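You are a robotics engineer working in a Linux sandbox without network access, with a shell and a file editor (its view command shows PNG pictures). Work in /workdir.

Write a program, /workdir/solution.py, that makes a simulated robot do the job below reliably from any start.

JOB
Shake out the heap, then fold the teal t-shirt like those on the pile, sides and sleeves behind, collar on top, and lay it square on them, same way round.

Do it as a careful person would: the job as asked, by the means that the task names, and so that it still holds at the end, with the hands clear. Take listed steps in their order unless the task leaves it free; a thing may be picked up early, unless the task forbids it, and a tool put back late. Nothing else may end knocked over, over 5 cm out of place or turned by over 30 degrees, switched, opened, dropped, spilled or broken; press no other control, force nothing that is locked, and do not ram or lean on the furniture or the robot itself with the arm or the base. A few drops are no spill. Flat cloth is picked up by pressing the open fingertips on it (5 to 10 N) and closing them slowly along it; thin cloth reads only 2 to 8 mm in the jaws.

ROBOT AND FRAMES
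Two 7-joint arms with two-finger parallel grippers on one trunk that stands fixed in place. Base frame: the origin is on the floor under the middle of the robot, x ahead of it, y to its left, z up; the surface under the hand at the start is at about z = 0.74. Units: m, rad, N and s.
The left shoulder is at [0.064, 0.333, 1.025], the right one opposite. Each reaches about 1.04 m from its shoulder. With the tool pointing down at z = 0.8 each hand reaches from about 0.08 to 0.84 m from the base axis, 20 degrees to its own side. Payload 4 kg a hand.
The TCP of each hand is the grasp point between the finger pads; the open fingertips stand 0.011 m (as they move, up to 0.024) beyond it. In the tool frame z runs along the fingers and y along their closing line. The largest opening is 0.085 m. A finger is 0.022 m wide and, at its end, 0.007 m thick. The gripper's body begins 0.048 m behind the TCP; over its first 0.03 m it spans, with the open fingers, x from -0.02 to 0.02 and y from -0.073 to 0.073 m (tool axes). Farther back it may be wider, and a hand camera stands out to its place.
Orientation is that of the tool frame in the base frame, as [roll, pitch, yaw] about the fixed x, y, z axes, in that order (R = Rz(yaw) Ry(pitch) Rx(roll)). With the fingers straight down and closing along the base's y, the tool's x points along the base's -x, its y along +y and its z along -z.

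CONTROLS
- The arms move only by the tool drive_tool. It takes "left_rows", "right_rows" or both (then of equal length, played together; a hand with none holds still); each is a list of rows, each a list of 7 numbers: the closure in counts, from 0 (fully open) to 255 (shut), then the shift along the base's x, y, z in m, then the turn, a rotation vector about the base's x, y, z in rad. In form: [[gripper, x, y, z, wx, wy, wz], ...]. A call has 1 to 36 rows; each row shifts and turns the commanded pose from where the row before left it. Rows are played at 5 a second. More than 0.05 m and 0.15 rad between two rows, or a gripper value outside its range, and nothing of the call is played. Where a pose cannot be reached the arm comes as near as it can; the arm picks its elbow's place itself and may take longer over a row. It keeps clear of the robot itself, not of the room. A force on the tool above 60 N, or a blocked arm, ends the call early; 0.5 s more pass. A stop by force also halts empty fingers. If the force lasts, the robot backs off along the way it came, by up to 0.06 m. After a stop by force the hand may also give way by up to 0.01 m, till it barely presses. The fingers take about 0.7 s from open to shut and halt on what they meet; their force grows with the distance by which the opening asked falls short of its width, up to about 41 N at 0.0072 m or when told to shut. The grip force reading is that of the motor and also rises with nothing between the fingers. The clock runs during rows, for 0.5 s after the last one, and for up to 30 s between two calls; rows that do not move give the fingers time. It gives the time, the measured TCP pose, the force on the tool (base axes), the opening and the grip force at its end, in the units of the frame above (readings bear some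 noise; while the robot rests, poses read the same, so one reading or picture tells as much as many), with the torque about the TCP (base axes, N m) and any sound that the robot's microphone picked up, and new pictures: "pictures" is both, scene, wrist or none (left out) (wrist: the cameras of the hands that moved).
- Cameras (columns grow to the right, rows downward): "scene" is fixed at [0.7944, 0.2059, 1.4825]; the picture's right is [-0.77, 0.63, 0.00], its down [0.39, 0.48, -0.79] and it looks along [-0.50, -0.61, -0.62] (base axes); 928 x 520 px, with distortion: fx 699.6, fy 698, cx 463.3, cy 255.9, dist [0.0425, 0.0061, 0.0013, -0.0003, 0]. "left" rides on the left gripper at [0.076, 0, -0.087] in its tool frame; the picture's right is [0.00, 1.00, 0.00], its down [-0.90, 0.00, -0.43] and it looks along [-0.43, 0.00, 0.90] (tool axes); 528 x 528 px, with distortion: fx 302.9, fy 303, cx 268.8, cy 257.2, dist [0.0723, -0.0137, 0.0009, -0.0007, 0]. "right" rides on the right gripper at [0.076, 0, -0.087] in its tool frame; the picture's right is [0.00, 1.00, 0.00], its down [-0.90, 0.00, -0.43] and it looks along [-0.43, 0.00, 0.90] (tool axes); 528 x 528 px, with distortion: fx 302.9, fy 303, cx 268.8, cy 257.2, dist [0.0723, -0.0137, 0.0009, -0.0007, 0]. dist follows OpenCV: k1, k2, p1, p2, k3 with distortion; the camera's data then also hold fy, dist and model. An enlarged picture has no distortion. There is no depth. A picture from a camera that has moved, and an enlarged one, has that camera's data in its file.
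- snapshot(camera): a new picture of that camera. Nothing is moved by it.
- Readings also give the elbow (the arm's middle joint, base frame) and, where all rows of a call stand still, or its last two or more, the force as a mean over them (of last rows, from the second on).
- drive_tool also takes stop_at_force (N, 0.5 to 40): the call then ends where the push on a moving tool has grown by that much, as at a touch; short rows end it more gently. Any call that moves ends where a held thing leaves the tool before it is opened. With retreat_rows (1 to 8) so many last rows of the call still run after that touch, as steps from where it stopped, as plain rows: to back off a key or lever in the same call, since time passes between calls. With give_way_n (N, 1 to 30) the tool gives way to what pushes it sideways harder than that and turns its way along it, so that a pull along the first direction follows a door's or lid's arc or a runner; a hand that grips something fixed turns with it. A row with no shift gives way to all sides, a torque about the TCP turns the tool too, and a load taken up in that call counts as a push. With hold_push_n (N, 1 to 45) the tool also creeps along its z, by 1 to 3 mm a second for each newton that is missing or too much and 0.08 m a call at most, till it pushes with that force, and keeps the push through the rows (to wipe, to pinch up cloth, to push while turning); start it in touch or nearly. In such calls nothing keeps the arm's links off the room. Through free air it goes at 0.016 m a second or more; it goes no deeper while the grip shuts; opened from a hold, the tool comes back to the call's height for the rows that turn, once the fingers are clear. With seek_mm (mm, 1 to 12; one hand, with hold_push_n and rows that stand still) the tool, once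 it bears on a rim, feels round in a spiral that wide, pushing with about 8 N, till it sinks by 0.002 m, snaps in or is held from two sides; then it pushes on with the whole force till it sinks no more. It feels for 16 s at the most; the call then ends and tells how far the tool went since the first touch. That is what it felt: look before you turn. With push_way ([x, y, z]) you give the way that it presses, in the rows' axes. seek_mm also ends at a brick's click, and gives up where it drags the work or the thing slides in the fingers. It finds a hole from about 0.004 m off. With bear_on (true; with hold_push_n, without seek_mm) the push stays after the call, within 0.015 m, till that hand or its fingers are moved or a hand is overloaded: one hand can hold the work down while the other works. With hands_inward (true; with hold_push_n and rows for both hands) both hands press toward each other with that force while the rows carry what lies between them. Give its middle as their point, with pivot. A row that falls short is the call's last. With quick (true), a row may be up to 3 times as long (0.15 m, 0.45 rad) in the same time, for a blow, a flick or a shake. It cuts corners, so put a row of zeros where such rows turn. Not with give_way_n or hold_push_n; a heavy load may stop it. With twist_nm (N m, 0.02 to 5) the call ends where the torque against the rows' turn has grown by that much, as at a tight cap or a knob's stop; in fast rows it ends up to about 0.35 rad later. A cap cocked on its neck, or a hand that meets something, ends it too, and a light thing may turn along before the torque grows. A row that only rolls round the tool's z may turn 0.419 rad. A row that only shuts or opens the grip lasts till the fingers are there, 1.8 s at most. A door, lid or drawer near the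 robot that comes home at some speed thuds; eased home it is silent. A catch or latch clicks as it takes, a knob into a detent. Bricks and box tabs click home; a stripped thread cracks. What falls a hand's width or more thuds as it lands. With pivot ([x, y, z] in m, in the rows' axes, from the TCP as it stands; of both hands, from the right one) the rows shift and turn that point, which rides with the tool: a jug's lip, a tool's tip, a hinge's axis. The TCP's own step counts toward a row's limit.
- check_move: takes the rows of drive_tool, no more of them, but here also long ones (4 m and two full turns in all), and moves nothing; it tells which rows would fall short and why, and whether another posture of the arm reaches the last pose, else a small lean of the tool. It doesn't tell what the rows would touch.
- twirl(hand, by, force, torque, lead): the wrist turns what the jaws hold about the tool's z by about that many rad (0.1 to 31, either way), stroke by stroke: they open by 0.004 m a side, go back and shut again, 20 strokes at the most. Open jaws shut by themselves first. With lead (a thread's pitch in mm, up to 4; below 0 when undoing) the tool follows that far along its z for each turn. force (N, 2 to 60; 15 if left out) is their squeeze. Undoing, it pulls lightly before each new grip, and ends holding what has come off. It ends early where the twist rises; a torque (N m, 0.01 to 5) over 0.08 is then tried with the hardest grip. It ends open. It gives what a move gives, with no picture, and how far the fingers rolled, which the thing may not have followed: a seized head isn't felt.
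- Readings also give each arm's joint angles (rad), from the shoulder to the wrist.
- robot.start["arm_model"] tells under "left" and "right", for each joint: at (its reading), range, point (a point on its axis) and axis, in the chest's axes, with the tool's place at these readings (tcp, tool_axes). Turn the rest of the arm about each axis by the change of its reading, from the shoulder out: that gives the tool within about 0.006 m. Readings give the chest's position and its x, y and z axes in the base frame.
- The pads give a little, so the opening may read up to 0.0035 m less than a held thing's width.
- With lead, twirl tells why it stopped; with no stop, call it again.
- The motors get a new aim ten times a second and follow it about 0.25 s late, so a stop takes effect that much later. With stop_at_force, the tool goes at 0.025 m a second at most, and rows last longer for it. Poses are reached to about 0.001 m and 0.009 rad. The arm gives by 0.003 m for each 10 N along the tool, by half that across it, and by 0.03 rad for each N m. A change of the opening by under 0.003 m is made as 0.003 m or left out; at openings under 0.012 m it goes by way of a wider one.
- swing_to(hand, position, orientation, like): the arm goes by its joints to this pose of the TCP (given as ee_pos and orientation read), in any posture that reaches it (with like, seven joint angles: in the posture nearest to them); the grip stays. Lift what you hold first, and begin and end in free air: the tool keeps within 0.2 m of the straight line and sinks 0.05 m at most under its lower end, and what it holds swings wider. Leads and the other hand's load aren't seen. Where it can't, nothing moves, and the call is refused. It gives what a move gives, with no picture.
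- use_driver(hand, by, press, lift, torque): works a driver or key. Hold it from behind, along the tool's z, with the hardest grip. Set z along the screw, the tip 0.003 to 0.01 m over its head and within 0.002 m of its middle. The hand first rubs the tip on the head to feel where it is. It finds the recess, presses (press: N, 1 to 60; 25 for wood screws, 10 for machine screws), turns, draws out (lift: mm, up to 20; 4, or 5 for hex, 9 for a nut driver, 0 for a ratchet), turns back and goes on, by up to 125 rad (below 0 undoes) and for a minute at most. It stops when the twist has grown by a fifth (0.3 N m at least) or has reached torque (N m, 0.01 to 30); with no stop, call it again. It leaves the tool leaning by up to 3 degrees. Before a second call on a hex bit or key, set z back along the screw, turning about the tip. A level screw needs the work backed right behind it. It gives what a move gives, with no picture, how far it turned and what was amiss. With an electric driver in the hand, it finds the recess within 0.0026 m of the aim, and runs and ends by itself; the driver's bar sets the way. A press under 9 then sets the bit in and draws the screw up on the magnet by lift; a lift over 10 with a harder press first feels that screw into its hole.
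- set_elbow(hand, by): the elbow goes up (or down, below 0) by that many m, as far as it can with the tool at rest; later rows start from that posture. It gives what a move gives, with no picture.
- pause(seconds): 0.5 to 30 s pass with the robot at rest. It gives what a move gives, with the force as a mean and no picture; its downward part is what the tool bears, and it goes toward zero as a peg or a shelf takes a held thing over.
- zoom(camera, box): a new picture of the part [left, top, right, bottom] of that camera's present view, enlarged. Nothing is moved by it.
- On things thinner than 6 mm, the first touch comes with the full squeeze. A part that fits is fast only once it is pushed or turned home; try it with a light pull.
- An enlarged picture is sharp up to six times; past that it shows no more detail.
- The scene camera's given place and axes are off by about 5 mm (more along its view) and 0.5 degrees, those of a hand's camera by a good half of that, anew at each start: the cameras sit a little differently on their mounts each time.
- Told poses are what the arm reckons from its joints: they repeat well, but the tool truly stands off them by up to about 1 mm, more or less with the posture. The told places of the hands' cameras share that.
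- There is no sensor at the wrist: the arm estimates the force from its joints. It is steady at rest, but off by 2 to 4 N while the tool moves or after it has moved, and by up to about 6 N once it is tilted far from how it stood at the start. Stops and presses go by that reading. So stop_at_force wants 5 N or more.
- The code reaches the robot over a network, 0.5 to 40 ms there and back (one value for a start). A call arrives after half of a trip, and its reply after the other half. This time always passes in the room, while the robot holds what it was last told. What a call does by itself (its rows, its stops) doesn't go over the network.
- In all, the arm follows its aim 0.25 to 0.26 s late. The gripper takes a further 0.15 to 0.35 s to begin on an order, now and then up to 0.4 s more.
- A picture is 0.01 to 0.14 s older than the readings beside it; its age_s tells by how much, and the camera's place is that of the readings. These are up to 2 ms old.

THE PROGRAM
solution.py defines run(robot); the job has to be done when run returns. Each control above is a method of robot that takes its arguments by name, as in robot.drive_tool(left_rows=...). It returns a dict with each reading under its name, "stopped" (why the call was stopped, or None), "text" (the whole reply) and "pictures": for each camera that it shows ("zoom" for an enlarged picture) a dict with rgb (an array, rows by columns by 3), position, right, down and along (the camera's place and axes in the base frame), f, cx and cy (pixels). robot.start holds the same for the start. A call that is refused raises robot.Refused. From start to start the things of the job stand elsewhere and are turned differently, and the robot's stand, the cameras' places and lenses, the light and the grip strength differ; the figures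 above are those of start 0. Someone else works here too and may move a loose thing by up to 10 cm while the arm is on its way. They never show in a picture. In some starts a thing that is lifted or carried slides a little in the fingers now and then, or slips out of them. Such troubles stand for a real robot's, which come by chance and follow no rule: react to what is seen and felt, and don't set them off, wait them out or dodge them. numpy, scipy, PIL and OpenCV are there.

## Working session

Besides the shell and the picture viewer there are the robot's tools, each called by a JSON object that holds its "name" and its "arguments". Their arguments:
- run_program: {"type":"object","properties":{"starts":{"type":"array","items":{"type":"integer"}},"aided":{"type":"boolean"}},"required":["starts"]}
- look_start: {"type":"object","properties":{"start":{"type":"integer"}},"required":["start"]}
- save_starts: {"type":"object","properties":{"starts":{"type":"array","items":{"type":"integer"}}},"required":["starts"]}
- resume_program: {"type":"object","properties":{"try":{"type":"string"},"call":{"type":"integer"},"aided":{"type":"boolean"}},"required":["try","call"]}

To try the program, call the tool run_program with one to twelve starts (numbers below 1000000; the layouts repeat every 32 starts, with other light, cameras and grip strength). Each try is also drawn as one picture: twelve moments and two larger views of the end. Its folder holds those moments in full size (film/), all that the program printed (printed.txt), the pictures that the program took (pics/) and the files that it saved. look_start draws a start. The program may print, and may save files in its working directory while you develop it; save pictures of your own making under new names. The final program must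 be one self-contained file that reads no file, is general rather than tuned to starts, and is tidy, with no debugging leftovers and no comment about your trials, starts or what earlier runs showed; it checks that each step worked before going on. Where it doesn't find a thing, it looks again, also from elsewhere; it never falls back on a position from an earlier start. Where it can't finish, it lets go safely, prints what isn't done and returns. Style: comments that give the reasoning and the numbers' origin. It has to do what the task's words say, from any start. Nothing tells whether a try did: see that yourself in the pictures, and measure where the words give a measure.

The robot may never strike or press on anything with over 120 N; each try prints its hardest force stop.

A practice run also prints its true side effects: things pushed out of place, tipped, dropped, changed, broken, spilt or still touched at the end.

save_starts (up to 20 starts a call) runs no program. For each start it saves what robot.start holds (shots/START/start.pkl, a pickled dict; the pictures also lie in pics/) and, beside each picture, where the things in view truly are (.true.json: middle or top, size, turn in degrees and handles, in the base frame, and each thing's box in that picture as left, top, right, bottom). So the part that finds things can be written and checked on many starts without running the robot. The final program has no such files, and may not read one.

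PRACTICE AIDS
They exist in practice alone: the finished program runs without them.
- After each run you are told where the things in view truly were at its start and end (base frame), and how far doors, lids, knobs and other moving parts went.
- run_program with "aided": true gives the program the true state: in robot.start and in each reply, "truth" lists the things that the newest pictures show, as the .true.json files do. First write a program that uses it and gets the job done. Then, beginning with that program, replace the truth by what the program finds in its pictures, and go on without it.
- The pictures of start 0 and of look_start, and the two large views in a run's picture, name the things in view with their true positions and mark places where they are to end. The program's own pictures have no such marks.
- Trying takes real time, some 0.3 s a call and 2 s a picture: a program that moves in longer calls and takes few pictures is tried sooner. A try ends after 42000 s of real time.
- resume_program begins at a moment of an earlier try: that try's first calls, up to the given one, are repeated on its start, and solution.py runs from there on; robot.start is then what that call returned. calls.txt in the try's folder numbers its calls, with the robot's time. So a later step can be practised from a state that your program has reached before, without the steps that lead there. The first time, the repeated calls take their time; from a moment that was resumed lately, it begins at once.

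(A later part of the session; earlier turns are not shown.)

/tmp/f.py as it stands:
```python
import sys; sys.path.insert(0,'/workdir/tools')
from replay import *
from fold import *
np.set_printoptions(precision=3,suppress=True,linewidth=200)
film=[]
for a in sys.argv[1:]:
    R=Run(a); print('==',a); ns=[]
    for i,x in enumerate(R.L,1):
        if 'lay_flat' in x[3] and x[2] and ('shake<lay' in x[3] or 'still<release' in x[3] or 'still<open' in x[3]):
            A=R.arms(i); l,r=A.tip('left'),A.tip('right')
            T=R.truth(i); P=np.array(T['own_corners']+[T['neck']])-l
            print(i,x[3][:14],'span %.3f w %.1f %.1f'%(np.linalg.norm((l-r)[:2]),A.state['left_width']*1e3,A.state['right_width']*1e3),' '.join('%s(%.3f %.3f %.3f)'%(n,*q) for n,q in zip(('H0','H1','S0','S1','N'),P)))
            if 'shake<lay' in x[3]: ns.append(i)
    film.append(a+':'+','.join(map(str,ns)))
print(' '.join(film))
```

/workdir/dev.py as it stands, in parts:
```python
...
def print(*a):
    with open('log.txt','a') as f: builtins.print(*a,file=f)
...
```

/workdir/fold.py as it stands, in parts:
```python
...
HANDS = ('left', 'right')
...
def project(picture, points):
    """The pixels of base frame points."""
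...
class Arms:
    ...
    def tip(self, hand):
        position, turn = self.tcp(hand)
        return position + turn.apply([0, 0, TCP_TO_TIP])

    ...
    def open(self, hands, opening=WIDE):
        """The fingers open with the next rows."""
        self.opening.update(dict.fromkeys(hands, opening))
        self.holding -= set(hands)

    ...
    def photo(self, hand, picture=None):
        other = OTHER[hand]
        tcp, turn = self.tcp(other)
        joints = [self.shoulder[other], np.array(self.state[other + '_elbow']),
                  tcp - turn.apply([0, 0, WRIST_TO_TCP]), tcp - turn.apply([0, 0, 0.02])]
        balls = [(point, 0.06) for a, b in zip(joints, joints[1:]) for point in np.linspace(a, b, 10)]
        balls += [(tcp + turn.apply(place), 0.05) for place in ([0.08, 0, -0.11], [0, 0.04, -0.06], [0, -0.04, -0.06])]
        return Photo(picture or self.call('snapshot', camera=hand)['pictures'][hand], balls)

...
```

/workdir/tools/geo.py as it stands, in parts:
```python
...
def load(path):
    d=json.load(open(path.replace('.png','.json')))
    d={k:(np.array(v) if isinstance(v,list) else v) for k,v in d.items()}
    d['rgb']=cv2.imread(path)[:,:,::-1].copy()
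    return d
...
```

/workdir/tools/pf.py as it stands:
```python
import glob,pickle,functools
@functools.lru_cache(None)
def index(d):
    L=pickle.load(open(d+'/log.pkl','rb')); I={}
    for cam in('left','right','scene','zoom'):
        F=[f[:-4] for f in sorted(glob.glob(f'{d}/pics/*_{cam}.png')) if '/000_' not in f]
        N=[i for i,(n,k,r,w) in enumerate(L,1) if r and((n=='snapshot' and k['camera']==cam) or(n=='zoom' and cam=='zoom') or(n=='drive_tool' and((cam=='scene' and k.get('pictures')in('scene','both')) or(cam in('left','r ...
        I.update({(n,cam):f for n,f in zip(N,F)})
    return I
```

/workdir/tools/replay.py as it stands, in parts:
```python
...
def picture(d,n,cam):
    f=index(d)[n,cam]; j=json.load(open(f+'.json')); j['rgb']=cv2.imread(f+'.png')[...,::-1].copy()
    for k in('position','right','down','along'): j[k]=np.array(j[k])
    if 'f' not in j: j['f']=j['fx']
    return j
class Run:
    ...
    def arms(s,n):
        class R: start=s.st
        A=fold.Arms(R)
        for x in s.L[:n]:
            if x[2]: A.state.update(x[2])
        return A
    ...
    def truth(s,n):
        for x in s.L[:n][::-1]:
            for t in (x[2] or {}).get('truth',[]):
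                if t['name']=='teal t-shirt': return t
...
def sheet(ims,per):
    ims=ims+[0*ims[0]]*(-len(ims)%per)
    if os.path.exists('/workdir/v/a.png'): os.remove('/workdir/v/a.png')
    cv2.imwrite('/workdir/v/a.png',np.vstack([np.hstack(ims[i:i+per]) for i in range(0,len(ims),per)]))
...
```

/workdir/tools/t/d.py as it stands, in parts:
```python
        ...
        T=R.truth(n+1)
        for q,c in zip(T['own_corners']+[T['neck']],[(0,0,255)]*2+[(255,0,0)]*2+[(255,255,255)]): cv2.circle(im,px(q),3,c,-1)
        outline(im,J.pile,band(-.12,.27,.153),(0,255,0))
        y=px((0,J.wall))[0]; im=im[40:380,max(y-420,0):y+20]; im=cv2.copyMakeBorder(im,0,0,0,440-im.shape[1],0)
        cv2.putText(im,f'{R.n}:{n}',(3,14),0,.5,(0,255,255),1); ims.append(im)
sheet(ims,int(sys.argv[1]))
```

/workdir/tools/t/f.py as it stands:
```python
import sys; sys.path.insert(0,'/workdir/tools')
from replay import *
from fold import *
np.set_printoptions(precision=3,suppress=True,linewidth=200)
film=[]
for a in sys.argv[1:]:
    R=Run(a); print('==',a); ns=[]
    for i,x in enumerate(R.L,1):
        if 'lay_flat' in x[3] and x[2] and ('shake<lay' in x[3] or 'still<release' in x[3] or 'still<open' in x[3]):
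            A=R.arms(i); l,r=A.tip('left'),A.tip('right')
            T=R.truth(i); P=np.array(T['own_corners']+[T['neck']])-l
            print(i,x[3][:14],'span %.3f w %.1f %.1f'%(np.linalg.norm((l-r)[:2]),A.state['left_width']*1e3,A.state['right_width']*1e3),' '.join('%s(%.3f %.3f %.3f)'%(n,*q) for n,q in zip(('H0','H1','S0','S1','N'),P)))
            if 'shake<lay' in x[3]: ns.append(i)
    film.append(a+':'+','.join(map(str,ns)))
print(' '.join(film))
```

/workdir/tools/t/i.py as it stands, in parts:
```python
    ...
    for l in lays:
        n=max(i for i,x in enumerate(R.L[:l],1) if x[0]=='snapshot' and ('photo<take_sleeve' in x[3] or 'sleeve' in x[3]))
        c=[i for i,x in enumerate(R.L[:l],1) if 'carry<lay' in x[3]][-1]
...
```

```bash
cd /workdir/tools; python t/f.py 016_start96 016_start97 016_start98 016_start99 016_start103 016_start105 016_start107 016_start116 016_start120 016_start123 016_start127 | cut -c1-220
```

```text
== 016_start96
52 move<shake<lay span 0.490 w 2.6 3.2 H0(-0.013 -0.000 -0.351) H1(-0.004 -0.008 -0.023) S0(0.006 -0.493 -0.017) S1(0.008 -0.192 -0.667) N(-0.003 -0.467 -0.404)
56 still<release< span 0.461 w 35.5 35.2 H0(0.336 -0.031 -0.029) H1(0.019 0.011 -0.017) S0(-0.025 -0.473 -0.046) S1(0.641 -0.277 -0.062) N(0.337 -0.506 -0.063)
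70 move<shake<lay span 0.388 w 2.9 3.2 H0(-0.023 0.012 -0.462) H1(-0.018 0.030 -0.103) S0(-0.022 -0.387 -0.009) S1(0.038 -0.295 -0.646) N(-0.009 -0.464 -0.308)
74 still<release< span 0.360 w 34.9 35.2 H0(0.342 -0.015 -0.048) H1(0.014 0.044 -0.049) S0(-0.030 -0.406 -0.032) S1(0.644 -0.249 -0.044) N(0.324 -0.456 -0.048)
== 016_start97
51 move<shake<lay span 0.491 w 1.6 3.2 H0(-0.025 0.053 -0.468) H1(0.000 -0.002 -0.006) S0(0.012 -0.497 -0.007) S1(0.002 -0.368 -0.710) N(-0.039 -0.544 -0.385)
55 still<release< span 0.460 w 34.9 35.2 H0(0.367 0.030 -0.062) H1(-0.002 0.007 -0.005) S0(-0.029 -0.485 -0.039) S1(0.610 -0.368 -0.063) N(0.314 -0.526 -0.062)
69 move<shake<lay span 0.397 w 2.9 3.8 H0(0.003 0.035 -0.472) H1(-0.030 0.019 -0.112) S0(-0.008 -0.395 -0.021) S1(0.027 -0.248 -0.636) N(-0.002 -0.447 -0.315)
73 still<release< span 0.365 w 35.5 34.9 H0(0.378 -0.010 -0.063) H1(0.039 0.045 -0.032) S0(-0.041 -0.384 -0.055) S1(0.633 -0.242 -0.062) N(0.319 -0.459 -0.063)
== 016_start98
62 move<shake<lay span 0.490 w 2.5 2.2 H0(-0.007 0.010 -0.390) H1(0.010 0.012 -0.057) S0(0.024 -0.484 -0.029) S1(-0.026 -0.261 -0.689) N(0.004 -0.514 -0.406)
66 still<release< span 0.460 w 35.6 34.9 H0(0.390 -0.018 -0.030) H1(0.061 0.010 -0.014) S0(-0.003 -0.474 -0.043) S1(0.625 -0.278 -0.062) N(0.338 -0.530 -0.063)
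80 move<shake<lay span 0.357 w 3.6 4.0 H0(-0.008 -0.023 -0.432) H1(-0.003 0.008 -0.136) S0(-0.005 -0.355 -0.003) S1(0.005 -0.155 -0.611) N(0.006 -0.383 -0.312)
84 still<release< span 0.328 w 35.6 34.9 H0(0.339 -0.041 -0.048) H1(0.057 0.028 -0.048) S0(-0.006 -0.320 -0.019) S1(0.591 -0.128 -0.049) N(0.308 -0.376 -0.048)
123 move<shake<lay span 0.489 w 1.4 2.2 H0(-0.029 -0.109 -0.425) H1(0.004 0.001 0.004) S0(0.006 -0.493 -0.018) S1(0.012 -0.294 -0.716) N(-0.002 -0.522 -0.408)
127 still<release< span 0.460 w 34.9 35.3 H0(0.372 -0.099 -0.063) H1(0.032 -0.005 -0.053) S0(-0.019 -0.461 -0.047) S1(0.650 -0.330 -0.064) N(0.322 -0.499 -0.063)
== 016_start99
52 move<shake<lay span 0.489 w 2.3 2.6 H0(-0.101 0.018 -0.465) H1(-0.007 0.001 -0.005) S0(0.014 -0.497 -0.016) S1(-0.005 -0.365 -0.721) N(0.002 -0.565 -0.397)
56 still<release< span 0.461 w 35.6 34.7 H0(0.366 0.026 -0.063) H1(-0.021 0.012 -0.009) S0(-0.018 -0.470 -0.046) S1(0.607 -0.371 -0.064) N(0.311 -0.570 -0.063)
== 016_start103
52 move<shake<lay span 0.489 w 4.4 2.4 H0(-0.034 0.005 -0.344) H1(0.002 -0.001 -0.028) S0(-0.001 -0.487 -0.017) S1(0.023 -0.196 -0.668) N(-0.005 -0.470 -0.403)
56 still<release< span 0.460 w 35.2 35.2 H0(0.309 -0.031 -0.016) H1(0.051 0.002 -0.016) S0(-0.018 -0.477 -0.050) S1(0.638 -0.282 -0.060) N(0.331 -0.510 -0.061)
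70 move<shake<lay span 0.398 w 0.8 2.8 H0(-0.060 -0.338 -0.761) H1(0.023 -0.439 -0.572) S0(-0.002 -0.398 -0.005) S1(0.034 -0.457 -0.722) N(-0.071 -0.372 -0.384)
74 still<release< span 0.367 w 34.8 34.8 H0(0.374 -0.298 -0.040) H1(0.492 -0.407 -0.019) S0(-0.032 -0.373 -0.032) S1(0.548 -0.408 -0.048) N(0.296 -0.397 -0.047)
113 move<shake<lay span 0.491 w 3.2 2.0 H0(-0.008 0.000 -0.014) H1(0.046 0.052 -0.437) S0(-0.017 -0.304 -0.717) S1(-0.011 -0.489 -0.016) N(-0.017 -0.527 -0.407)
117 still<release< span 0.460 w 35.2 35.2 H0(-0.008 0.009 -0.037) H1(0.414 0.085 -0.061) S0(0.609 -0.339 -0.062) S1(-0.035 -0.462 -0.047) N(0.330 -0.552 -0.061)
== 016_start105
57 move<shake<lay span 0.490 w 3.8 3.5 H0(-0.037 -0.009 -0.404) H1(0.003 -0.001 -0.003) S0(0.005 -0.491 -0.014) S1(-0.003 -0.246 -0.686) N(0.002 -0.498 -0.399)
61 still<release< span 0.461 w 34.9 35.2 H0(0.347 0.005 -0.055) H1(-0.004 -0.002 -0.006) S0(-0.030 -0.460 -0.044) S1(0.626 -0.296 -0.063) N(0.330 -0.527 -0.062)
== 016_start107
51 move<shake<lay span 0.492 w 2.0 2.5 H0(-0.022 0.062 -0.454) H1(-0.006 0.002 -0.001) S0(0.019 -0.485 -0.025) S1(-0.031 -0.332 -0.706) N(0.006 -0.546 -0.397)
55 still<release< span 0.460 w 34.7 35.6 H0(0.357 0.019 -0.062) H1(0.001 -0.007 0.000) S0(-0.002 -0.443 -0.042) S1(0.590 -0.360 -0.063) N(0.311 -0.419 -0.062)
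69 move<shake<lay span 0.419 w 3.9 4.8 H0(-0.014 0.009 -0.046) H1(-0.070 0.024 -0.438) S0(-0.053 -0.268 -0.681) S1(0.006 -0.403 -0.038) N(0.038 -0.440 -0.390)
73 still<release< span 0.389 w 34.7 34.7 H0(0.009 0.001 -0.010) H1(0.334 0.012 -0.036) S0(0.564 -0.268 -0.064) S1(-0.012 -0.388 -0.049) N(0.295 -0.485 -0.063)
112 move<shake<lay span 0.491 w 3.1 2.5 H0(-0.018 0.004 -0.011) H1(-0.075 -0.060 -0.381) S0(-0.009 -0.244 -0.687) S1(-0.003 -0.497 -0.026) N(-0.022 -0.498 -0.413)
116 still<release< span 0.461 w 35.3 34.7 H0(-0.003 0.025 -0.016) H1(0.336 -0.085 -0.063) S0(0.612 -0.314 -0.063) S1(-0.037 -0.472 -0.053) N(0.335 -0.497 -0.062)
130 move<shake<lay span 0.354 w 4.5 3.9 H0(-0.032 -0.079 -0.484) H1(0.045 -0.040 -0.092) S0(-0.013 -0.352 -0.026) S1(-0.027 -0.130 -0.653) N(-0.046 -0.337 -0.385)
== 016_start116
110 move<shake<lay span 0.491 w 4.7 3.2 H0(-0.085 -0.065 -0.386) H1(-0.005 0.001 0.006) S0(0.010 -0.493 -0.020) S1(-0.000 -0.261 -0.682) N(-0.001 -0.514 -0.402)
114 still<release< span 0.460 w 34.8 35.2 H0(0.337 -0.042 -0.014) H1(0.013 -0.011 0.013) S0(-0.034 -0.469 -0.083) S1(0.621 -0.283 -0.054) N(0.316 -0.496 -0.062)
== 016_start120
56 move<shake<lay span 0.491 w 2.4 3.2 H0(0.030 -0.022 -0.279) H1(0.023 -0.003 -0.141) S0(-0.000 -0.479 -0.026) S1(-0.035 -0.184 -0.642) N(-0.014 -0.474 -0.398)
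60 still<release< span 0.460 w 35.5 35.2 H0(0.285 -0.044 -0.002) H1(0.149 -0.022 0.002) S0(-0.009 -0.441 -0.055) S1(0.582 -0.204 -0.063) N(0.330 -0.491 -0.062)
127 move<shake<lay span 0.491 w 3.2 4.1 H0(-0.026 -0.168 -0.360) H1(0.017 0.000 -0.014) S0(0.009 -0.494 -0.013) S1(0.024 -0.265 -0.690) N(0.010 -0.510 -0.402)
== 016_start123
72 move<shake<lay span 0.490 w 2.4 4.1 H0(-0.020 -0.038 -0.232) H1(0.032 0.012 -0.176) S0(-0.003 -0.487 -0.021) S1(0.006 -0.159 -0.626) N(0.011 -0.459 -0.393)
76 still<release< span 0.460 w 35.1 34.9 H0(0.201 -0.018 -0.017) H1(0.193 -0.023 -0.008) S0(-0.028 -0.456 -0.058) S1(0.591 -0.206 -0.055) N(0.330 -0.485 -0.062)
116 move<shake<lay span 0.490 w 3.6 3.2 H0(-0.007 0.003 -0.008) H1(-0.052 -0.030 -0.419) S0(-0.015 -0.276 -0.699) S1(-0.003 -0.486 -0.020) N(-0.006 -0.512 -0.404)
120 still<release< span 0.460 w 35.6 35.1 H0(-0.006 0.016 -0.015) H1(0.353 -0.006 -0.062) S0(0.622 -0.335 -0.062) S1(-0.013 -0.466 -0.051) N(0.329 -0.543 -0.061)
== 016_start127
115 move<shake<lay span 0.489 w 2.9 2.9 H0(0.002 -0.001 -0.003) H1(-0.067 0.018 -0.413) S0(-0.018 -0.266 -0.690) S1(0.002 -0.494 -0.016) N(-0.018 -0.511 -0.406)
119 still<release< span 0.461 w 34.8 34.8 H0(0.002 0.003 -0.016) H1(0.371 -0.004 -0.061) S0(0.629 -0.337 -0.060) S1(-0.019 -0.475 -0.047) N(0.330 -0.541 -0.061)
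132 move<shake<lay span 0.378 w 2.3 4.4 H0(-0.073 -0.008 -0.463) H1(0.057 -0.001 -0.066) S0(-0.005 -0.372 -0.023) S1(-0.025 -0.209 -0.687) N(-0.012 -0.439 -0.381)
136 still<release< span 0.346 w 35.6 35.2 H0(0.299 0.030 -0.036) H1(0.038 0.036 -0.024) S0(-0.014 -0.348 -0.044) S1(0.611 -0.229 -0.049) N(0.294 -0.443 -0.048)
016_start96:52,70 016_start97:51,69 016_start98:62,80,123 016_start99:52 016_start103:52,70,113 016_start105:57 016_start107:51,69,112,130 016_start116:110 016_start120:56,127 016_start123:72,116 016_start127:115,132
```

```bash
cd /workdir/tools; cat replay.py; ls ../runs | tr '\n' ' '; cat > t/i2.py <<'E'
import sys; sys.path.insert(0,'/workdir/tools')
from replay import *
from fold import *
ims=[]
for name in sys.argv[2:]:
    R=Run(name)
    for n,x in enumerate(R.L,1):
        if x[0]=='snapshot' and x[2] and 'photo<take_sleeve' in x[3]:
            p=picture(R.d,n,'right'); im=p['rgb'][...,::-1][:430].copy(); im=np.clip(im*1.3,0,255).astype(np.uint8)
            T=R.truth(n)
            for q,nm in zip(T['own_corners']+[T['neck']],['H0','H1','S0','S1','N']):
                u,v=project(p,np.array([q])); c=(int(u[0]),int(v[0])); cv2.circle(im,c,3,(0,0,255),-1); cv2.putText(im,nm,c,0,.5,(0,255,255),1)
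            im=cv2.resize(im,None,fx=.72,fy=.72,interpolation=cv2.INTER_AREA)
            cv2.putText(im,f'{R.n}:{n}',(3,14),0,.5,(0,0,255),1); ims.append(im)
sheet(ims,int(sys.argv[1]))
E
python t/i2.py 5 $(cd ../runs; ls -d 016_*)
```

```text
import sys,pickle,json,glob,cv2,numpy as np,os
sys.path.insert(0,'/workdir')
import fold
from pf import index
def picture(d,n,cam):
    f=index(d)[n,cam]; j=json.load(open(f+'.json')); j['rgb']=cv2.imread(f+'.png')[...,::-1].copy()
    for k in('position','right','down','along'): j[k]=np.array(j[k])
    if 'f' not in j: j['f']=j['fx']
    return j
class Run:
    def __init__(s,name):
        s.d='/workdir/runs/'+name; s.L=pickle.load(open(s.d+'/log.pkl','rb')); s.n=int(name.split('start')[-1].split('_')[0]); s.name=name
        s.st=pickle.load(open(f'/workdir/shots/{s.n%32}/start.pkl','rb'))
    def arms(s,n):
        class R: start=s.st
        A=fold.Arms(R)
        for x in s.L[:n]:
            if x[2]: A.state.update(x[2])
        return A
    def photo(s,n):
        cam=s.L[n-1][1]['camera']; return s.arms(n).photo(cam,picture(s.d,n,cam))
    def truth(s,n):
        for x in s.L[:n][::-1]:
            for t in (x[2] or {}).get('truth',[]):
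                if t['name']=='teal t-shirt': return t
    def looks(s): return [i for i,x in enumerate(s.L[:-1],1) if 'take_photos' in x[3] and x[1].get('camera')=='left']
def px(p): return (int((fold.ORIGIN[1]+599*fold.CELL-p[1])/fold.CELL),int((fold.ORIGIN[0]+399*fold.CELL-p[0])/fold.CELL))
def image(view):
    im=np.clip(view.rgb,0,255).astype(np.uint8)[...,::-1]*view.known[...,None]; return np.ascontiguousarray(im[::-1,::-1])
def sheet(ims,per):
    ims=ims+[0*ims[0]]*(-len(ims)%per)
    if os.path.exists('/workdir/v/a.png'): os.remove('/workdir/v/a.png')
    cv2.imwrite('/workdir/v/a.png',np.vstack([np.hstack(ims[i:i+per]) for i in range(0,len(ims),per)]))
def job(R,n):
    """a Job as it stood after call n"""
    class B: start=R.st
    J=fold.Job(B); J.arms=R.arms(n); J.pile=None
    for k in R.looks():
        if J.pile is None: J.photos=[R.photo(k),R.photo(k+1)]; J.pile=fold.find_pile(J.photos,None)
    w=fold.find_wall(J.photos[1],J.pile); J.wall=J.pile[1]-.66 if w is None else w; J.right=max(J.wall,J.pile[1]-.7); J.near=max(.26,J.pile[0]-.17)
    return J
def outline(im,pose,O,c=(0,0,255)): cv2.polylines(im,[np.array([px(q) for q in fold.placed(pose,O)])],True,c,1)
002_start1 004_start0 005_start0 006_start27 006_start28 006_start29 006_start30 007_start11 007_start19 007_start20 007_start24 007_start27 007_start28 007_start29 007_start3 007_start30 007_start31 007_start4 007_start7 008_start11 008_start19 008_start20 008_start24 008_start27 008_start28 008_start29 008_start3 008_start30 008_start31 008_start7 009_start0 009_start1 009_start10 009_start12 009_start16 009_start19 009_start2 009_start23 009_start29 009_start31 009_start5 009_start9 010_start0 010_start1 010_start10 010_start19 010_start5 010_start9 011_start0 011_start1 011_start10 011_start16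 011_start19 011_start2 011_start23 011_start27 011_start29 011_start31 011_start5 011_start9 012_start1 012_start10 012_start11 012_start12 012_start16 012_start18 012_start19 012_start2 012_start20 012_start29 012_start30 012_start31 013_start0 013_start1 013_start10 013_start11 013_start16 013_start18 013_start19 013_start2 013_start20 013_start27 013_start29 013_start31 014_start64 014_start65 014_start66 014_start69 014_start74 014_start75 014_start80 014_start82 014_start88 014_start91 014_start92 014_start94 015_start0 015_start1 015_start10 015_start11 015_start2 015_start3 015_start4 015_start5 015_start6 015_start7 015_start8 015_start9 016_start103 016_start105 016_start106 016_start107 016_start116 016_start120 016_start123 016_start127 016_start96 016_start97 016_start98 016_start99 
```

View /workdir/v/a.png

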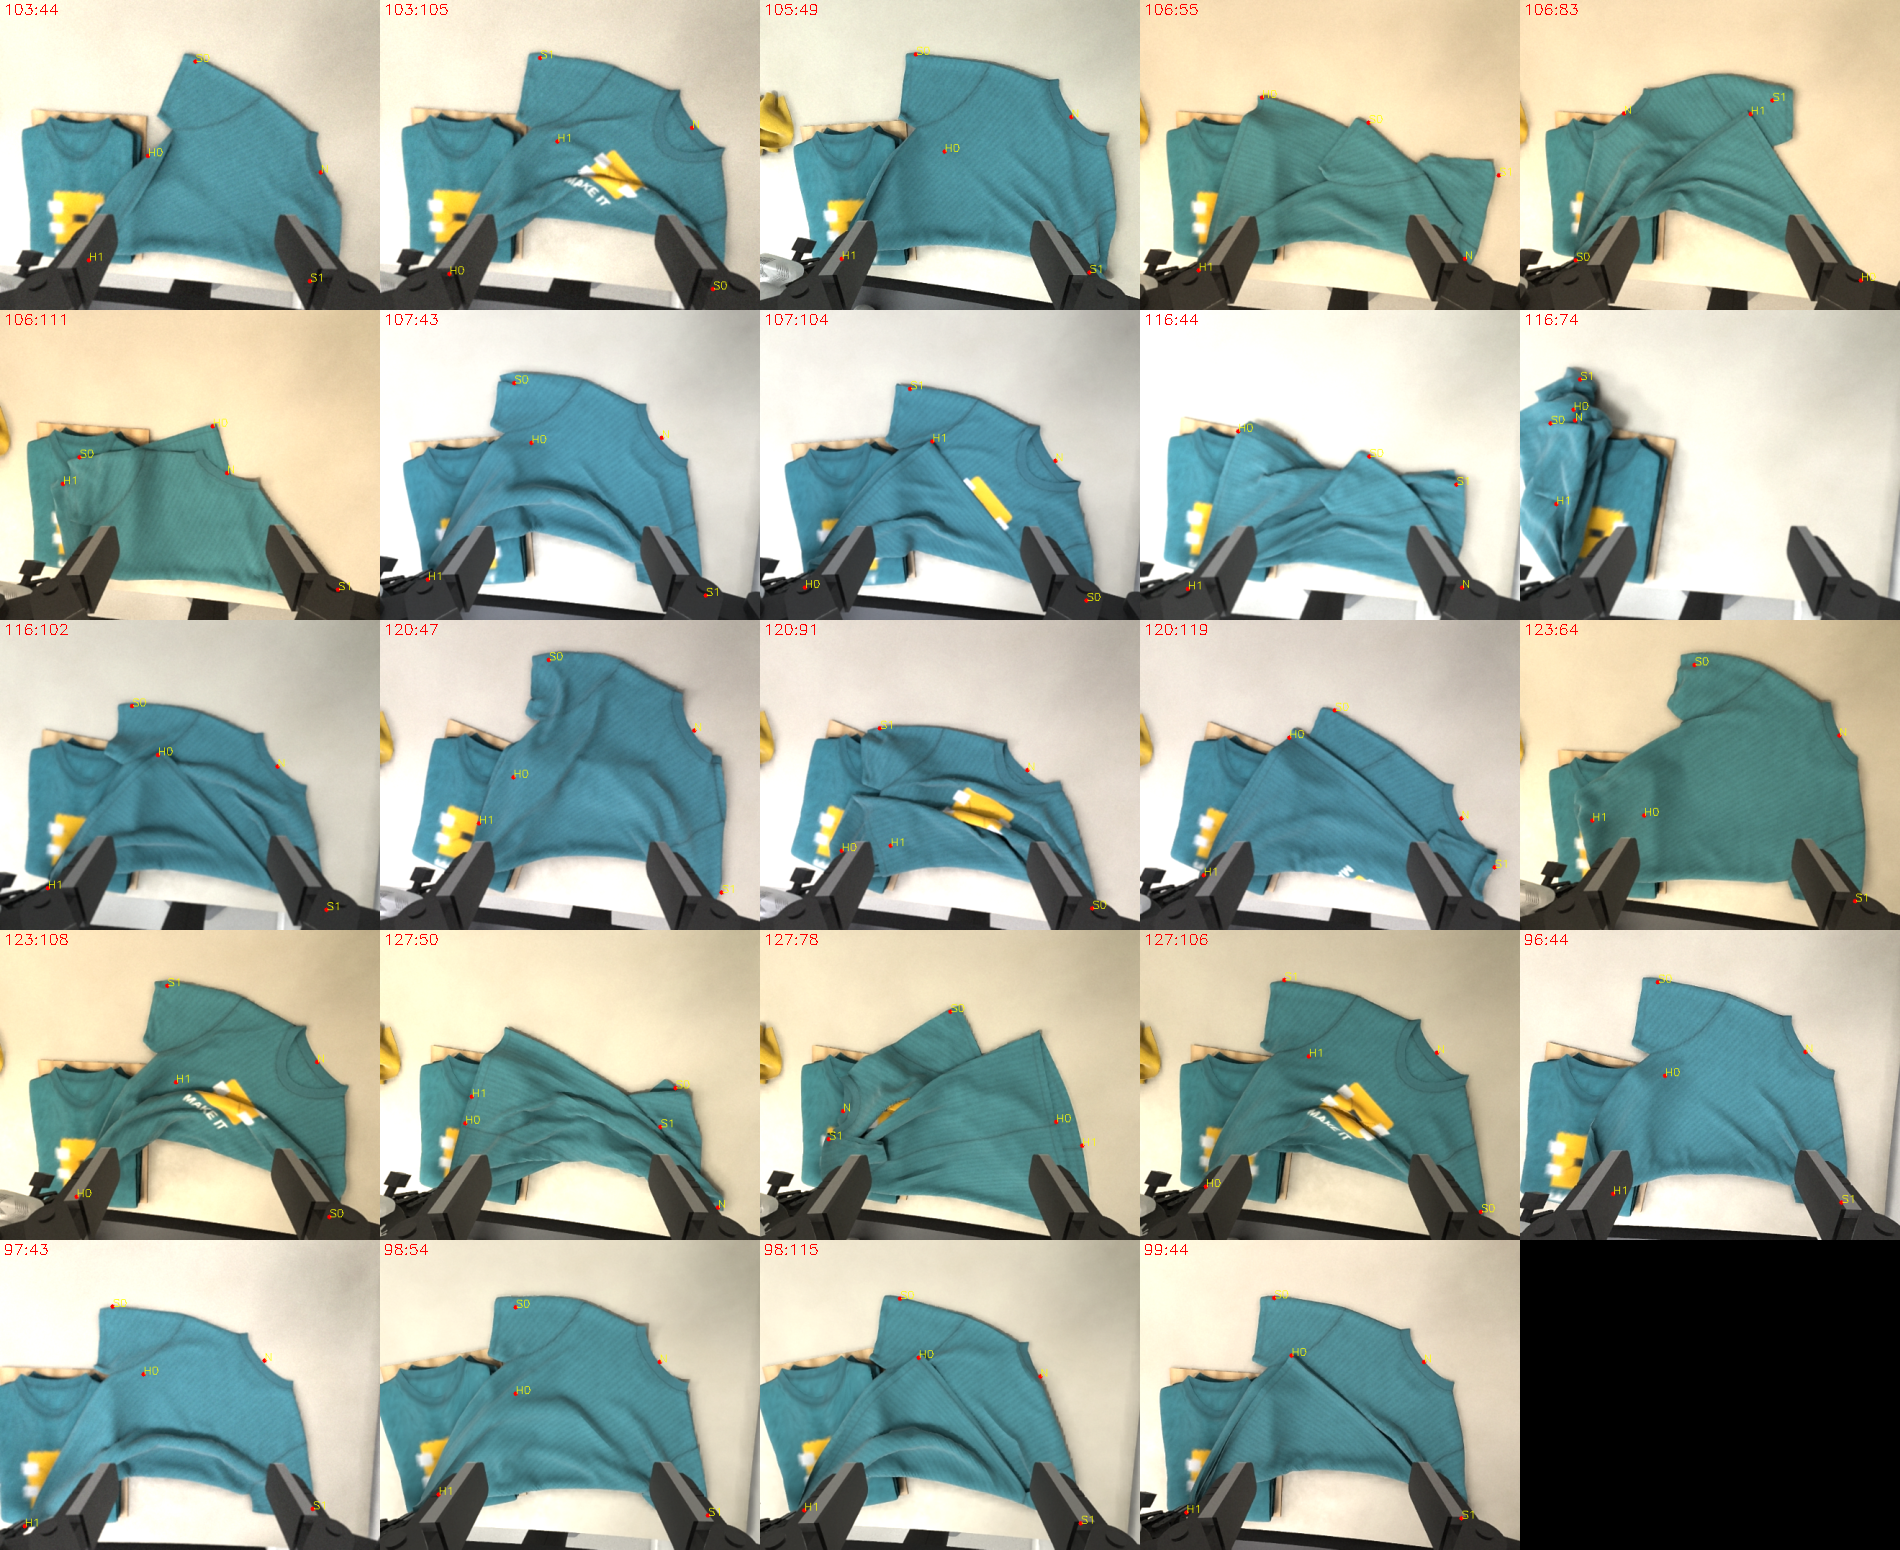

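```bash
cd /workdir/tools; cat > t/w.py <<'E'
import sys,pickle,glob,numpy as np,collections
for b in sys.argv[1:]:
  for d in sorted(glob.glob('/workdir/runs/'+b+'_*')):
    L=pickle.load(open(d+'/log.pkl','rb')); out=[]
    for i,(n,k,r,w) in enumerate(L,1):
        if not r or 'left_width' not in r: continue
        for h in('left','right'):
            if r[h+'_width']<.0019: out.append(f"{i}{h[0]}:{r[h+'_width']*1e3:.1f}/{r[h+'_gripper_force']:.0f}")
        if r.get('stopped'): out.append(f"[{i} {w[:22]} {r['stopped'][:60]}]")
    print(d[-12:],' '.join(out))
E
python t/w.py 012 013 014 016 | cut -c1-900
```

```text
s/012_start1 
/012_start10 
/012_start11 
/012_start12 
/012_start16 
/012_start18 
/012_start19 
s/012_start2 
/012_start20 
/012_start29 
/012_start30 
/012_start31 
s/013_start0 
s/013_start1 
/013_start10 
/013_start11 
/013_start16 68r:1.7/44 69r:1.7/44 70r:1.7/44 71r:1.7/44 72r:1.7/44 73r:1.7/44 74r:1.7/43
/013_start18 
/013_start19 94r:0.0/17
s/013_start2 
/013_start20 39r:0.0/23
/013_start27 78r:0.0/24
/013_start29 
/013_start31 
/014_start64 136r:1.5/34 137r:1.5/34 138r:1.5/33 139r:1.5/34 141r:1.5/34 142r:1.5/34 143r:1.5/34 144r:1.5/34 145r:1.5/34 146r:1.5/34 147r:1.5/34 148r:1.5/34 149r:1.5/34
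/014_start65 
/014_start66 
/014_start69 
/014_start74 
/014_start75 
/014_start80 
/014_start82 
/014_start88 
/014_start91 26l:0.0/20 [26 move<trail<shake_out stopped in row 7 (left hand): the held thing left the tool; ]
/014_start92 
/014_start94 
016_start103 67l:0.8/1 68l:0.8/0 69l:0.8/0 70l:0.8/0 71l:0.8/0 72l:0.8/0 73l:0.8/0
016_start105 
016_start106 120r:0.0/23 [120 move<trail<shake_out stopped in row 5 (right hand): the held thing left the tool;]
016_start107 
016_start116 54r:0.8/0 [54 move<trail<shake_out stopped in row 6 (right hand): the held thing left the tool;] 55r:0.8/0 56r:0.8/0 57r:0.8/0 58r:0.8/0 59r:0.8/0 61r:0.8/0 62r:0.8/0 63r:0.8/0 64r:0.8/0 65r:0.8/0 66r:0.8/0 67r:0.8/0 68r:0.8/0 69r:0.8/0 70r:0.8/0
016_start120 
016_start123 
016_start127 34l:1.6/43 35l:1.6/43 36l:1.6/43 38l:1.6/43 39l:1.6/43 40l:1.6/44 41l:1.6/43 42l:1.6/43 43l:1.6/43 44l:1.6/43 45l:1.6/43 46l:1.6/43 47l:1.6/42 48l:1.6/43 49l:1.6/43
/016_start96 
/016_start97 28l:1.6/29 29l:1.6/29 31l:1.6/28 32l:1.6/29 33l:1.6/28 34l:1.6/29 35l:1.6/29 36l:1.6/29 37l:1.6/28 38l:1.6/28 39l:1.6/28 40l:1.6/28 41l:1.6/29 42l:1.6/28 45l:1.6/29 46l:1.6/29 47l:1.6/29 48l:1.6/29 49l:1.6/29 50l:1.6/29 51l:1.6/29 52l:1.6/29 53l:1.6/29 54l:1.6/29
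/016_start98 108l:1.4/39 109l:1.4/39 110l:1.4/39 111l:1.4/39 112l:1.4/38 113l:1.4/39 114l:1.4/39 117l:1.4/39 118l:1.4/39 119l:1.4/38 120l:1.4/39 121l:1.4/39 122l:1.4/39 123l:1.4/39 124l:1.4/39 125l:1.4/39 126l:1.4/39
/016_start99 
```

```bash
cd /workdir/tools; cat > t/seq.py <<'E'
import sys; sys.path.insert(0,'/workdir/tools')
from replay import *
from fold import *
R=Run(sys.argv[1]); N=('H0','H1','S0','S1','N')
for i in range(int(sys.argv[2]),int(sys.argv[3])+1):
    x=R.L[i-1]
    if not x[2]: continue
    A=R.arms(i); s=f'{i} {x[3][:26]:26}'
    T=[t for t in x[2].get('truth',[]) if t['name']=='teal t-shirt']
    for h in HANDS:
        s+=f" | {h[0]} {A.tip(h).round(2)} w{A.state[h+'_width']*1e3:.1f}/{A.state[h+'_gripper_force']:.0f}"
        if T:
            D=np.linalg.norm(np.array(T[0]['own_corners']+[T[0]['neck']])-A.tip(h),axis=1); s+=f' {N[D.argmin()]}~{D.min():.3f}'
    print(s)
E
python t/seq.py 016_start106 96 121; python t/seq.py 016_start120 22 40;  python t/seq.py 016_start103 62 70; python t/seq.py 016_start116 50 56
```

```text
96 move<trail<shake_out       | l [0.51 0.34 1.14] w85.1/0 H0~0.491 | r [ 0.7  -0.09  1.41] w3.7/28 S1~0.028
97 move<trail<shake_out       | l [0.6  0.01 1.05] w85.1/0 H1~0.319 | r [ 0.88 -0.26  1.19] w3.7/28 S1~0.029
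98 photo<take_tip<trail<shake | l [0.6  0.01 1.05] w85.1/0 H1~0.319 | r [ 0.88 -0.26  1.19] w3.7/28 S1~0.029
99 move<pinch<pinch<take_tip< | l [ 0.67 -0.04  0.75] w34.8/0 H1~0.010 | r [ 0.88 -0.26  1.19] w3.7/28 S1~0.030
100 still<pinch<pinch<take_tip | l [ 0.67 -0.04  0.75] w35.9/2 H1~0.007 | r [ 0.88 -0.26  1.19] w3.7/28 S1~0.030
101 close<pinch<pinch<take_tip | l [ 0.67 -0.04  0.75] w11.1/2 H1~0.008 | r [ 0.88 -0.26  1.19] w3.7/28 S1~0.030
102 close<shut<pinch<pinch<tak | l [ 0.67 -0.04  0.75] w3.0/27 H1~0.008 | r [ 0.88 -0.26  1.19] w3.7/27 S1~0.030
103 move<lay<shake_out         | l [0.82 0.32 1.3 ] w2.2/28 H1~0.234 | r [ 0.82 -0.29  1.31] w3.7/28 S1~0.028
104 move<shake<lay<shake_out   | l [0.81 0.31 1.32] w2.2/28 H1~0.244 | r [ 0.82 -0.29  1.32] w3.7/28 S1~0.029
105 move<carry<lay<shake_out   | l [0.88 0.31 1.21] w2.2/28 H1~0.244 | r [ 0.88 -0.29  1.21] w3.7/28 S1~0.029
106 move<carry<lay<shake_out   | l [0.61 0.31 0.99] w2.2/28 H1~0.212 | r [ 0.61 -0.29  0.99] w3.7/28 S1~0.034
107 move<carry<lay<shake_out   | l [0.37 0.31 0.8 ] w2.2/28 H1~0.228 | r [ 0.37 -0.29  0.79] w3.7/28 S1~0.035
108 still<release<take_sleeve< | l [0.37 0.31 0.8 ] w2.2/28 H1~0.227 | r [ 0.37 -0.29  0.79] w35.5/0 S1~0.047
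109 move<release<take_sleeve<s | l [0.37 0.31 0.8 ] w2.2/27 H1~0.227 | r [ 0.37 -0.29  0.89] w35.5/0 S1~0.142
110 move<take_sleeve<shake_out | l [0.37 0.31 0.8 ] w2.2/28 H1~0.227 | r [ 0.6  -0.04  1.15] w85.1/0 N~0.405
111 photo<take_sleeve<shake_ou | l [0.37 0.31 0.8 ] w2.2/28 H1~0.227 | r [ 0.6  -0.04  1.15] w85.1/0 N~0.405
112 still<release<take_sleeve< | l [0.37 0.31 0.8 ] w35.2/0 H1~0.228 | r [ 0.6  -0.04  1.15] w85.1/0 N~0.405
113 move<release<take_sleeve<s | l [0.37 0.31 0.9 ] w35.2/0 H1~0.255 | r [ 0.6  -0.04  1.15] w85.1/0 N~0.405
114 move<take_sleeve<shake_out | l [0.5  0.38 1.15] w35.2/0 H1~0.376 | r [ 0.6  -0.04  1.15] w85.1/0 N~0.405
115 photo<take_tip<take_sleeve | l [0.5  0.38 1.15] w35.2/0 H1~0.376 | r [ 0.6  -0.04  1.15] w85.1/0 N~0.405
116 move<pinch<pinch<take_tip< | l [0.5  0.38 1.15] w35.2/0 H1~0.376 | r [ 0.73 -0.01  0.75] w35.2/0 H0~0.010
117 still<pinch<pinch<take_tip | l [0.5  0.38 1.15] w35.2/0 H1~0.376 | r [ 0.73 -0.01  0.75] w35.5/1 H0~0.007
118 close<pinch<pinch<take_tip | l [0.5  0.38 1.15] w35.2/0 H1~0.376 | r [ 0.73 -0.01  0.75] w12.9/1 H0~0.013
119 close<shut<pinch<pinch<tak | l [0.5  0.38 1.15] w35.2/0 H1~0.376 | r [ 0.73 -0.01  0.75] w5.2/3 H0~0.012
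120 move<trail<shake_out       | l [0.5  0.38 1.15] w85.1/0 H1~0.376 | r [0.65 0.02 1.06] w0.0/23 H0~0.311
121 move<look<step             | l [0.53 0.3  1.25] w85.1/0 H1~0.469 | r [ 0.53 -0.14  1.21] w85.1/0 N~0.483
22 move<trail<shake_out       | l [0.5  0.38 1.15] w85.2/0 N~0.484 | r [ 0.67 -0.07  1.24] w8.3/20 N~0.107
23 move<trail<shake_out       | l [0.59 0.01 1.05] w85.2/0 H1~0.298 | r [ 0.88 -0.26  0.98] w8.0/20 N~0.102
24 photo<take_tip<trail<shake | l [0.59 0.01 1.05] w85.2/0 H1~0.298 | r [ 0.88 -0.26  0.98] w8.0/20 N~0.102
25 move<pinch<pinch<take_tip< | l [0.63 0.01 0.75] w35.5/0 H1~0.018 | r [ 0.88 -0.26  0.98] w8.0/20 N~0.102
26 still<pinch<pinch<take_tip | l [0.63 0.01 0.75] w36.0/1 H1~0.019 | r [ 0.88 -0.26  0.98] w8.0/20 N~0.102
27 close<pinch<pinch<take_tip | l [0.63 0.   0.75] w13.9/2 H1~0.009 | r [ 0.88 -0.26  0.98] w8.0/20 N~0.102
28 close<shut<pinch<pinch<tak | l [0.63 0.01 0.75] w6.0/5 H1~0.008 | r [ 0.88 -0.26  0.98] w8.0/20 N~0.102
29 move<trail<shake_out       | l [ 0.55 -0.03  1.14] w2.7/22 H1~0.154 | r [ 0.68 -0.29  1.15] w84.8/0 H1~0.357
30 move<trail<shake_out       | l [ 0.47 -0.06  1.59] w2.4/22 H1~0.142 | r [ 0.68 -0.29  1.15] w84.8/0 S1~0.297
31 move<shake<trail<shake_out | l [ 0.47 -0.06  1.59] w2.4/21 H1~0.143 | r [ 0.68 -0.29  1.15] w84.8/0 S0~0.318
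32 move<trail<shake_out       | l [0.68 0.05 1.41] w2.4/22 H1~0.148 | r [ 0.66 -0.25  1.14] w84.8/0 H0~0.315
33 move<trail<shake_out       | l [0.9  0.16 1.19] w2.4/22 H1~0.145 | r [ 0.55 -0.02  1.05] w84.8/0 S0~0.356
34 photo<take_tip<trail<shake | l [0.9  0.16 1.19] w2.4/22 H1~0.146 | r [ 0.55 -0.02  1.05] w84.8/0 S0~0.356
35 move<pinch<pinch<take_tip< | l [0.9  0.16 1.19] w2.4/22 H1~0.145 | r [ 0.7  -0.03  0.75] w34.8/0 S1~0.025
36 still<pinch<pinch<take_tip | l [0.9  0.16 1.19] w2.4/22 H1~0.145 | r [ 0.7  -0.03  0.74] w35.2/0 S1~0.025
37 close<pinch<pinch<take_tip | l [0.9  0.16 1.19] w2.4/22 H1~0.145 | r [ 0.71 -0.03  0.74] w11.2/1 S1~0.016
38 close<shut<pinch<pinch<tak | l [0.9  0.16 1.19] w2.4/22 H1~0.145 | r [ 0.71 -0.03  0.74] w4.1/8 S1~0.014
39 move<lay<shake_out         | l [0.82 0.3  1.31] w2.7/21 H1~0.150 | r [ 0.82 -0.29  1.3 ] w4.1/7 S1~0.016
40 move<shake<lay<shake_out   | l [0.82 0.3  1.32] w2.4/21 H1~0.153 | r [ 0.82 -0.29  1.32] w4.1/7 S1~0.015
62 photo<take_photos<look<ste | l [0.46 0.23 1.25] w85.2/0 H1~0.491 | r [ 0.53 -0.21  1.28] w84.8/0 N~0.569
63 move<pinch<pinch<lay_again | l [0.32 0.05 0.79] w34.8/0 H1~0.081 | r [ 0.26 -0.34  0.79] w34.8/0 S0~0.041
64 pinch<pinch<lay_again<work | l [0.32 0.05 0.75] w34.8/0 H1~0.080 | r [ 0.26 -0.34  0.75] w34.8/0 S0~0.006
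65 still<pinch<pinch<lay_agai | l [0.32 0.05 0.75] w34.8/0 H1~0.081 | r [ 0.26 -0.34  0.75] w35.2/0 S0~0.008
66 close<pinch<pinch<lay_agai | l [0.32 0.05 0.75] w13.2/1 H1~0.079 | r [ 0.26 -0.34  0.75] w13.6/2 S0~0.007
67 close<shut<pinch<pinch<lay | l [0.32 0.05 0.75] w0.8/1 H1~0.079 | r [ 0.26 -0.34  0.75] w5.6/7 S0~0.006
68 move<lay<lay_flat<lay_agai | l [0.55 0.06 1.13] w0.8/0 H0~0.347 | r [ 0.52 -0.34  1.13] w4.4/4 S0~0.006
69 move<lay<lay_flat<lay_agai | l [0.82 0.07 1.51] w0.8/0 S0~0.397 | r [ 0.82 -0.33  1.51] w2.8/31 S0~0.006
70 move<shake<lay<lay_flat<la | l [0.82 0.07 1.51] w0.8/0 S0~0.398 | r [ 0.82 -0.33  1.51] w2.8/31 S0~0.006
50 pinch<pinch<take_tip<take_ | l [0.5  0.29 1.15] w35.2/0 H1~0.426 | r [0.66 0.   0.75] w35.2/0 H0~0.148
51 still<pinch<pinch<take_tip | l [0.5  0.29 1.15] w35.2/0 H1~0.425 | r [0.66 0.   0.75] w36.5/1 H0~0.144
52 close<pinch<pinch<take_tip | l [0.5  0.29 1.15] w35.2/0 H1~0.418 | r [0.66 0.   0.74] w11.5/0 H0~0.136
53 close<shut<pinch<pinch<tak | l [0.5  0.29 1.15] w35.2/0 H1~0.418 | r [0.66 0.   0.74] w2.5/5 H0~0.134
54 move<trail<shake_out       | l [0.5  0.29 1.15] w85.3/0 H1~0.418 | r [ 0.6  -0.01  1.1 ] w0.8/0 H0~0.340
55 move<trail<shake_out       | l [0.5  0.29 1.15] w85.3/0 H1~0.418 | r [ 0.59 -0.01  1.15] w0.8/0 H0~0.391
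56 move<trail<shake_out       | l [0.5  0.29 1.15] w85.3/0 H1~0.418 | r [ 0.53 -0.02  1.59] w0.8/0 H0~0.832
```

```bash
cd /workdir/tools; cat > t/pm.py <<'E'
import sys,pickle,glob,numpy as np
for b in sys.argv[1:]:
  for d in sorted(glob.glob('/workdir/runs/'+b+'_*')):
    L=pickle.load(open(d+'/log.pkl','rb')); last={}; out=[]
    for i,(n,k,r,w) in enumerate(L,1):
        for j,t in enumerate((r or {}).get('truth',[])):
            if t['name']=='teal t-shirt': continue
            key=t['name']; p=np.array(t.get('middle',t.get('top',[0,0,0])),float)
            if key in last and np.linalg.norm(p-last[key])>.004: out.append(f"{i} {w[:40]} {key[:28]} {(p-last[key]).round(3)}")
            if key not in last or np.linalg.norm(p-last[key])>.004: last[key]=p
    print(d[-12:],list(last) if d.endswith('96') else '',*out,sep='\n    ')
E
python t/pm.py 016 014 013 | cut -c1-200 | grep -v '^    $' | head -120
```

```text
016_start103
016_start105
016_start106
016_start107
016_start116
016_start120
016_start123
016_start127
/016_start96
    ['folded teal t-shirt', 'stock board', 'yellow towel']
/016_start97
/016_start98
/016_start99
/014_start64
/014_start65
/014_start66
/014_start69
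/014_start74
/014_start75
/014_start80
/014_start82
/014_start88
/014_start91
/014_start92
/014_start94
s/013_start0
s/013_start1
/013_start10
/013_start11
/013_start16
/013_start18
/013_start19
s/013_start2
/013_start20
/013_start27
/013_start29
/013_start31
```

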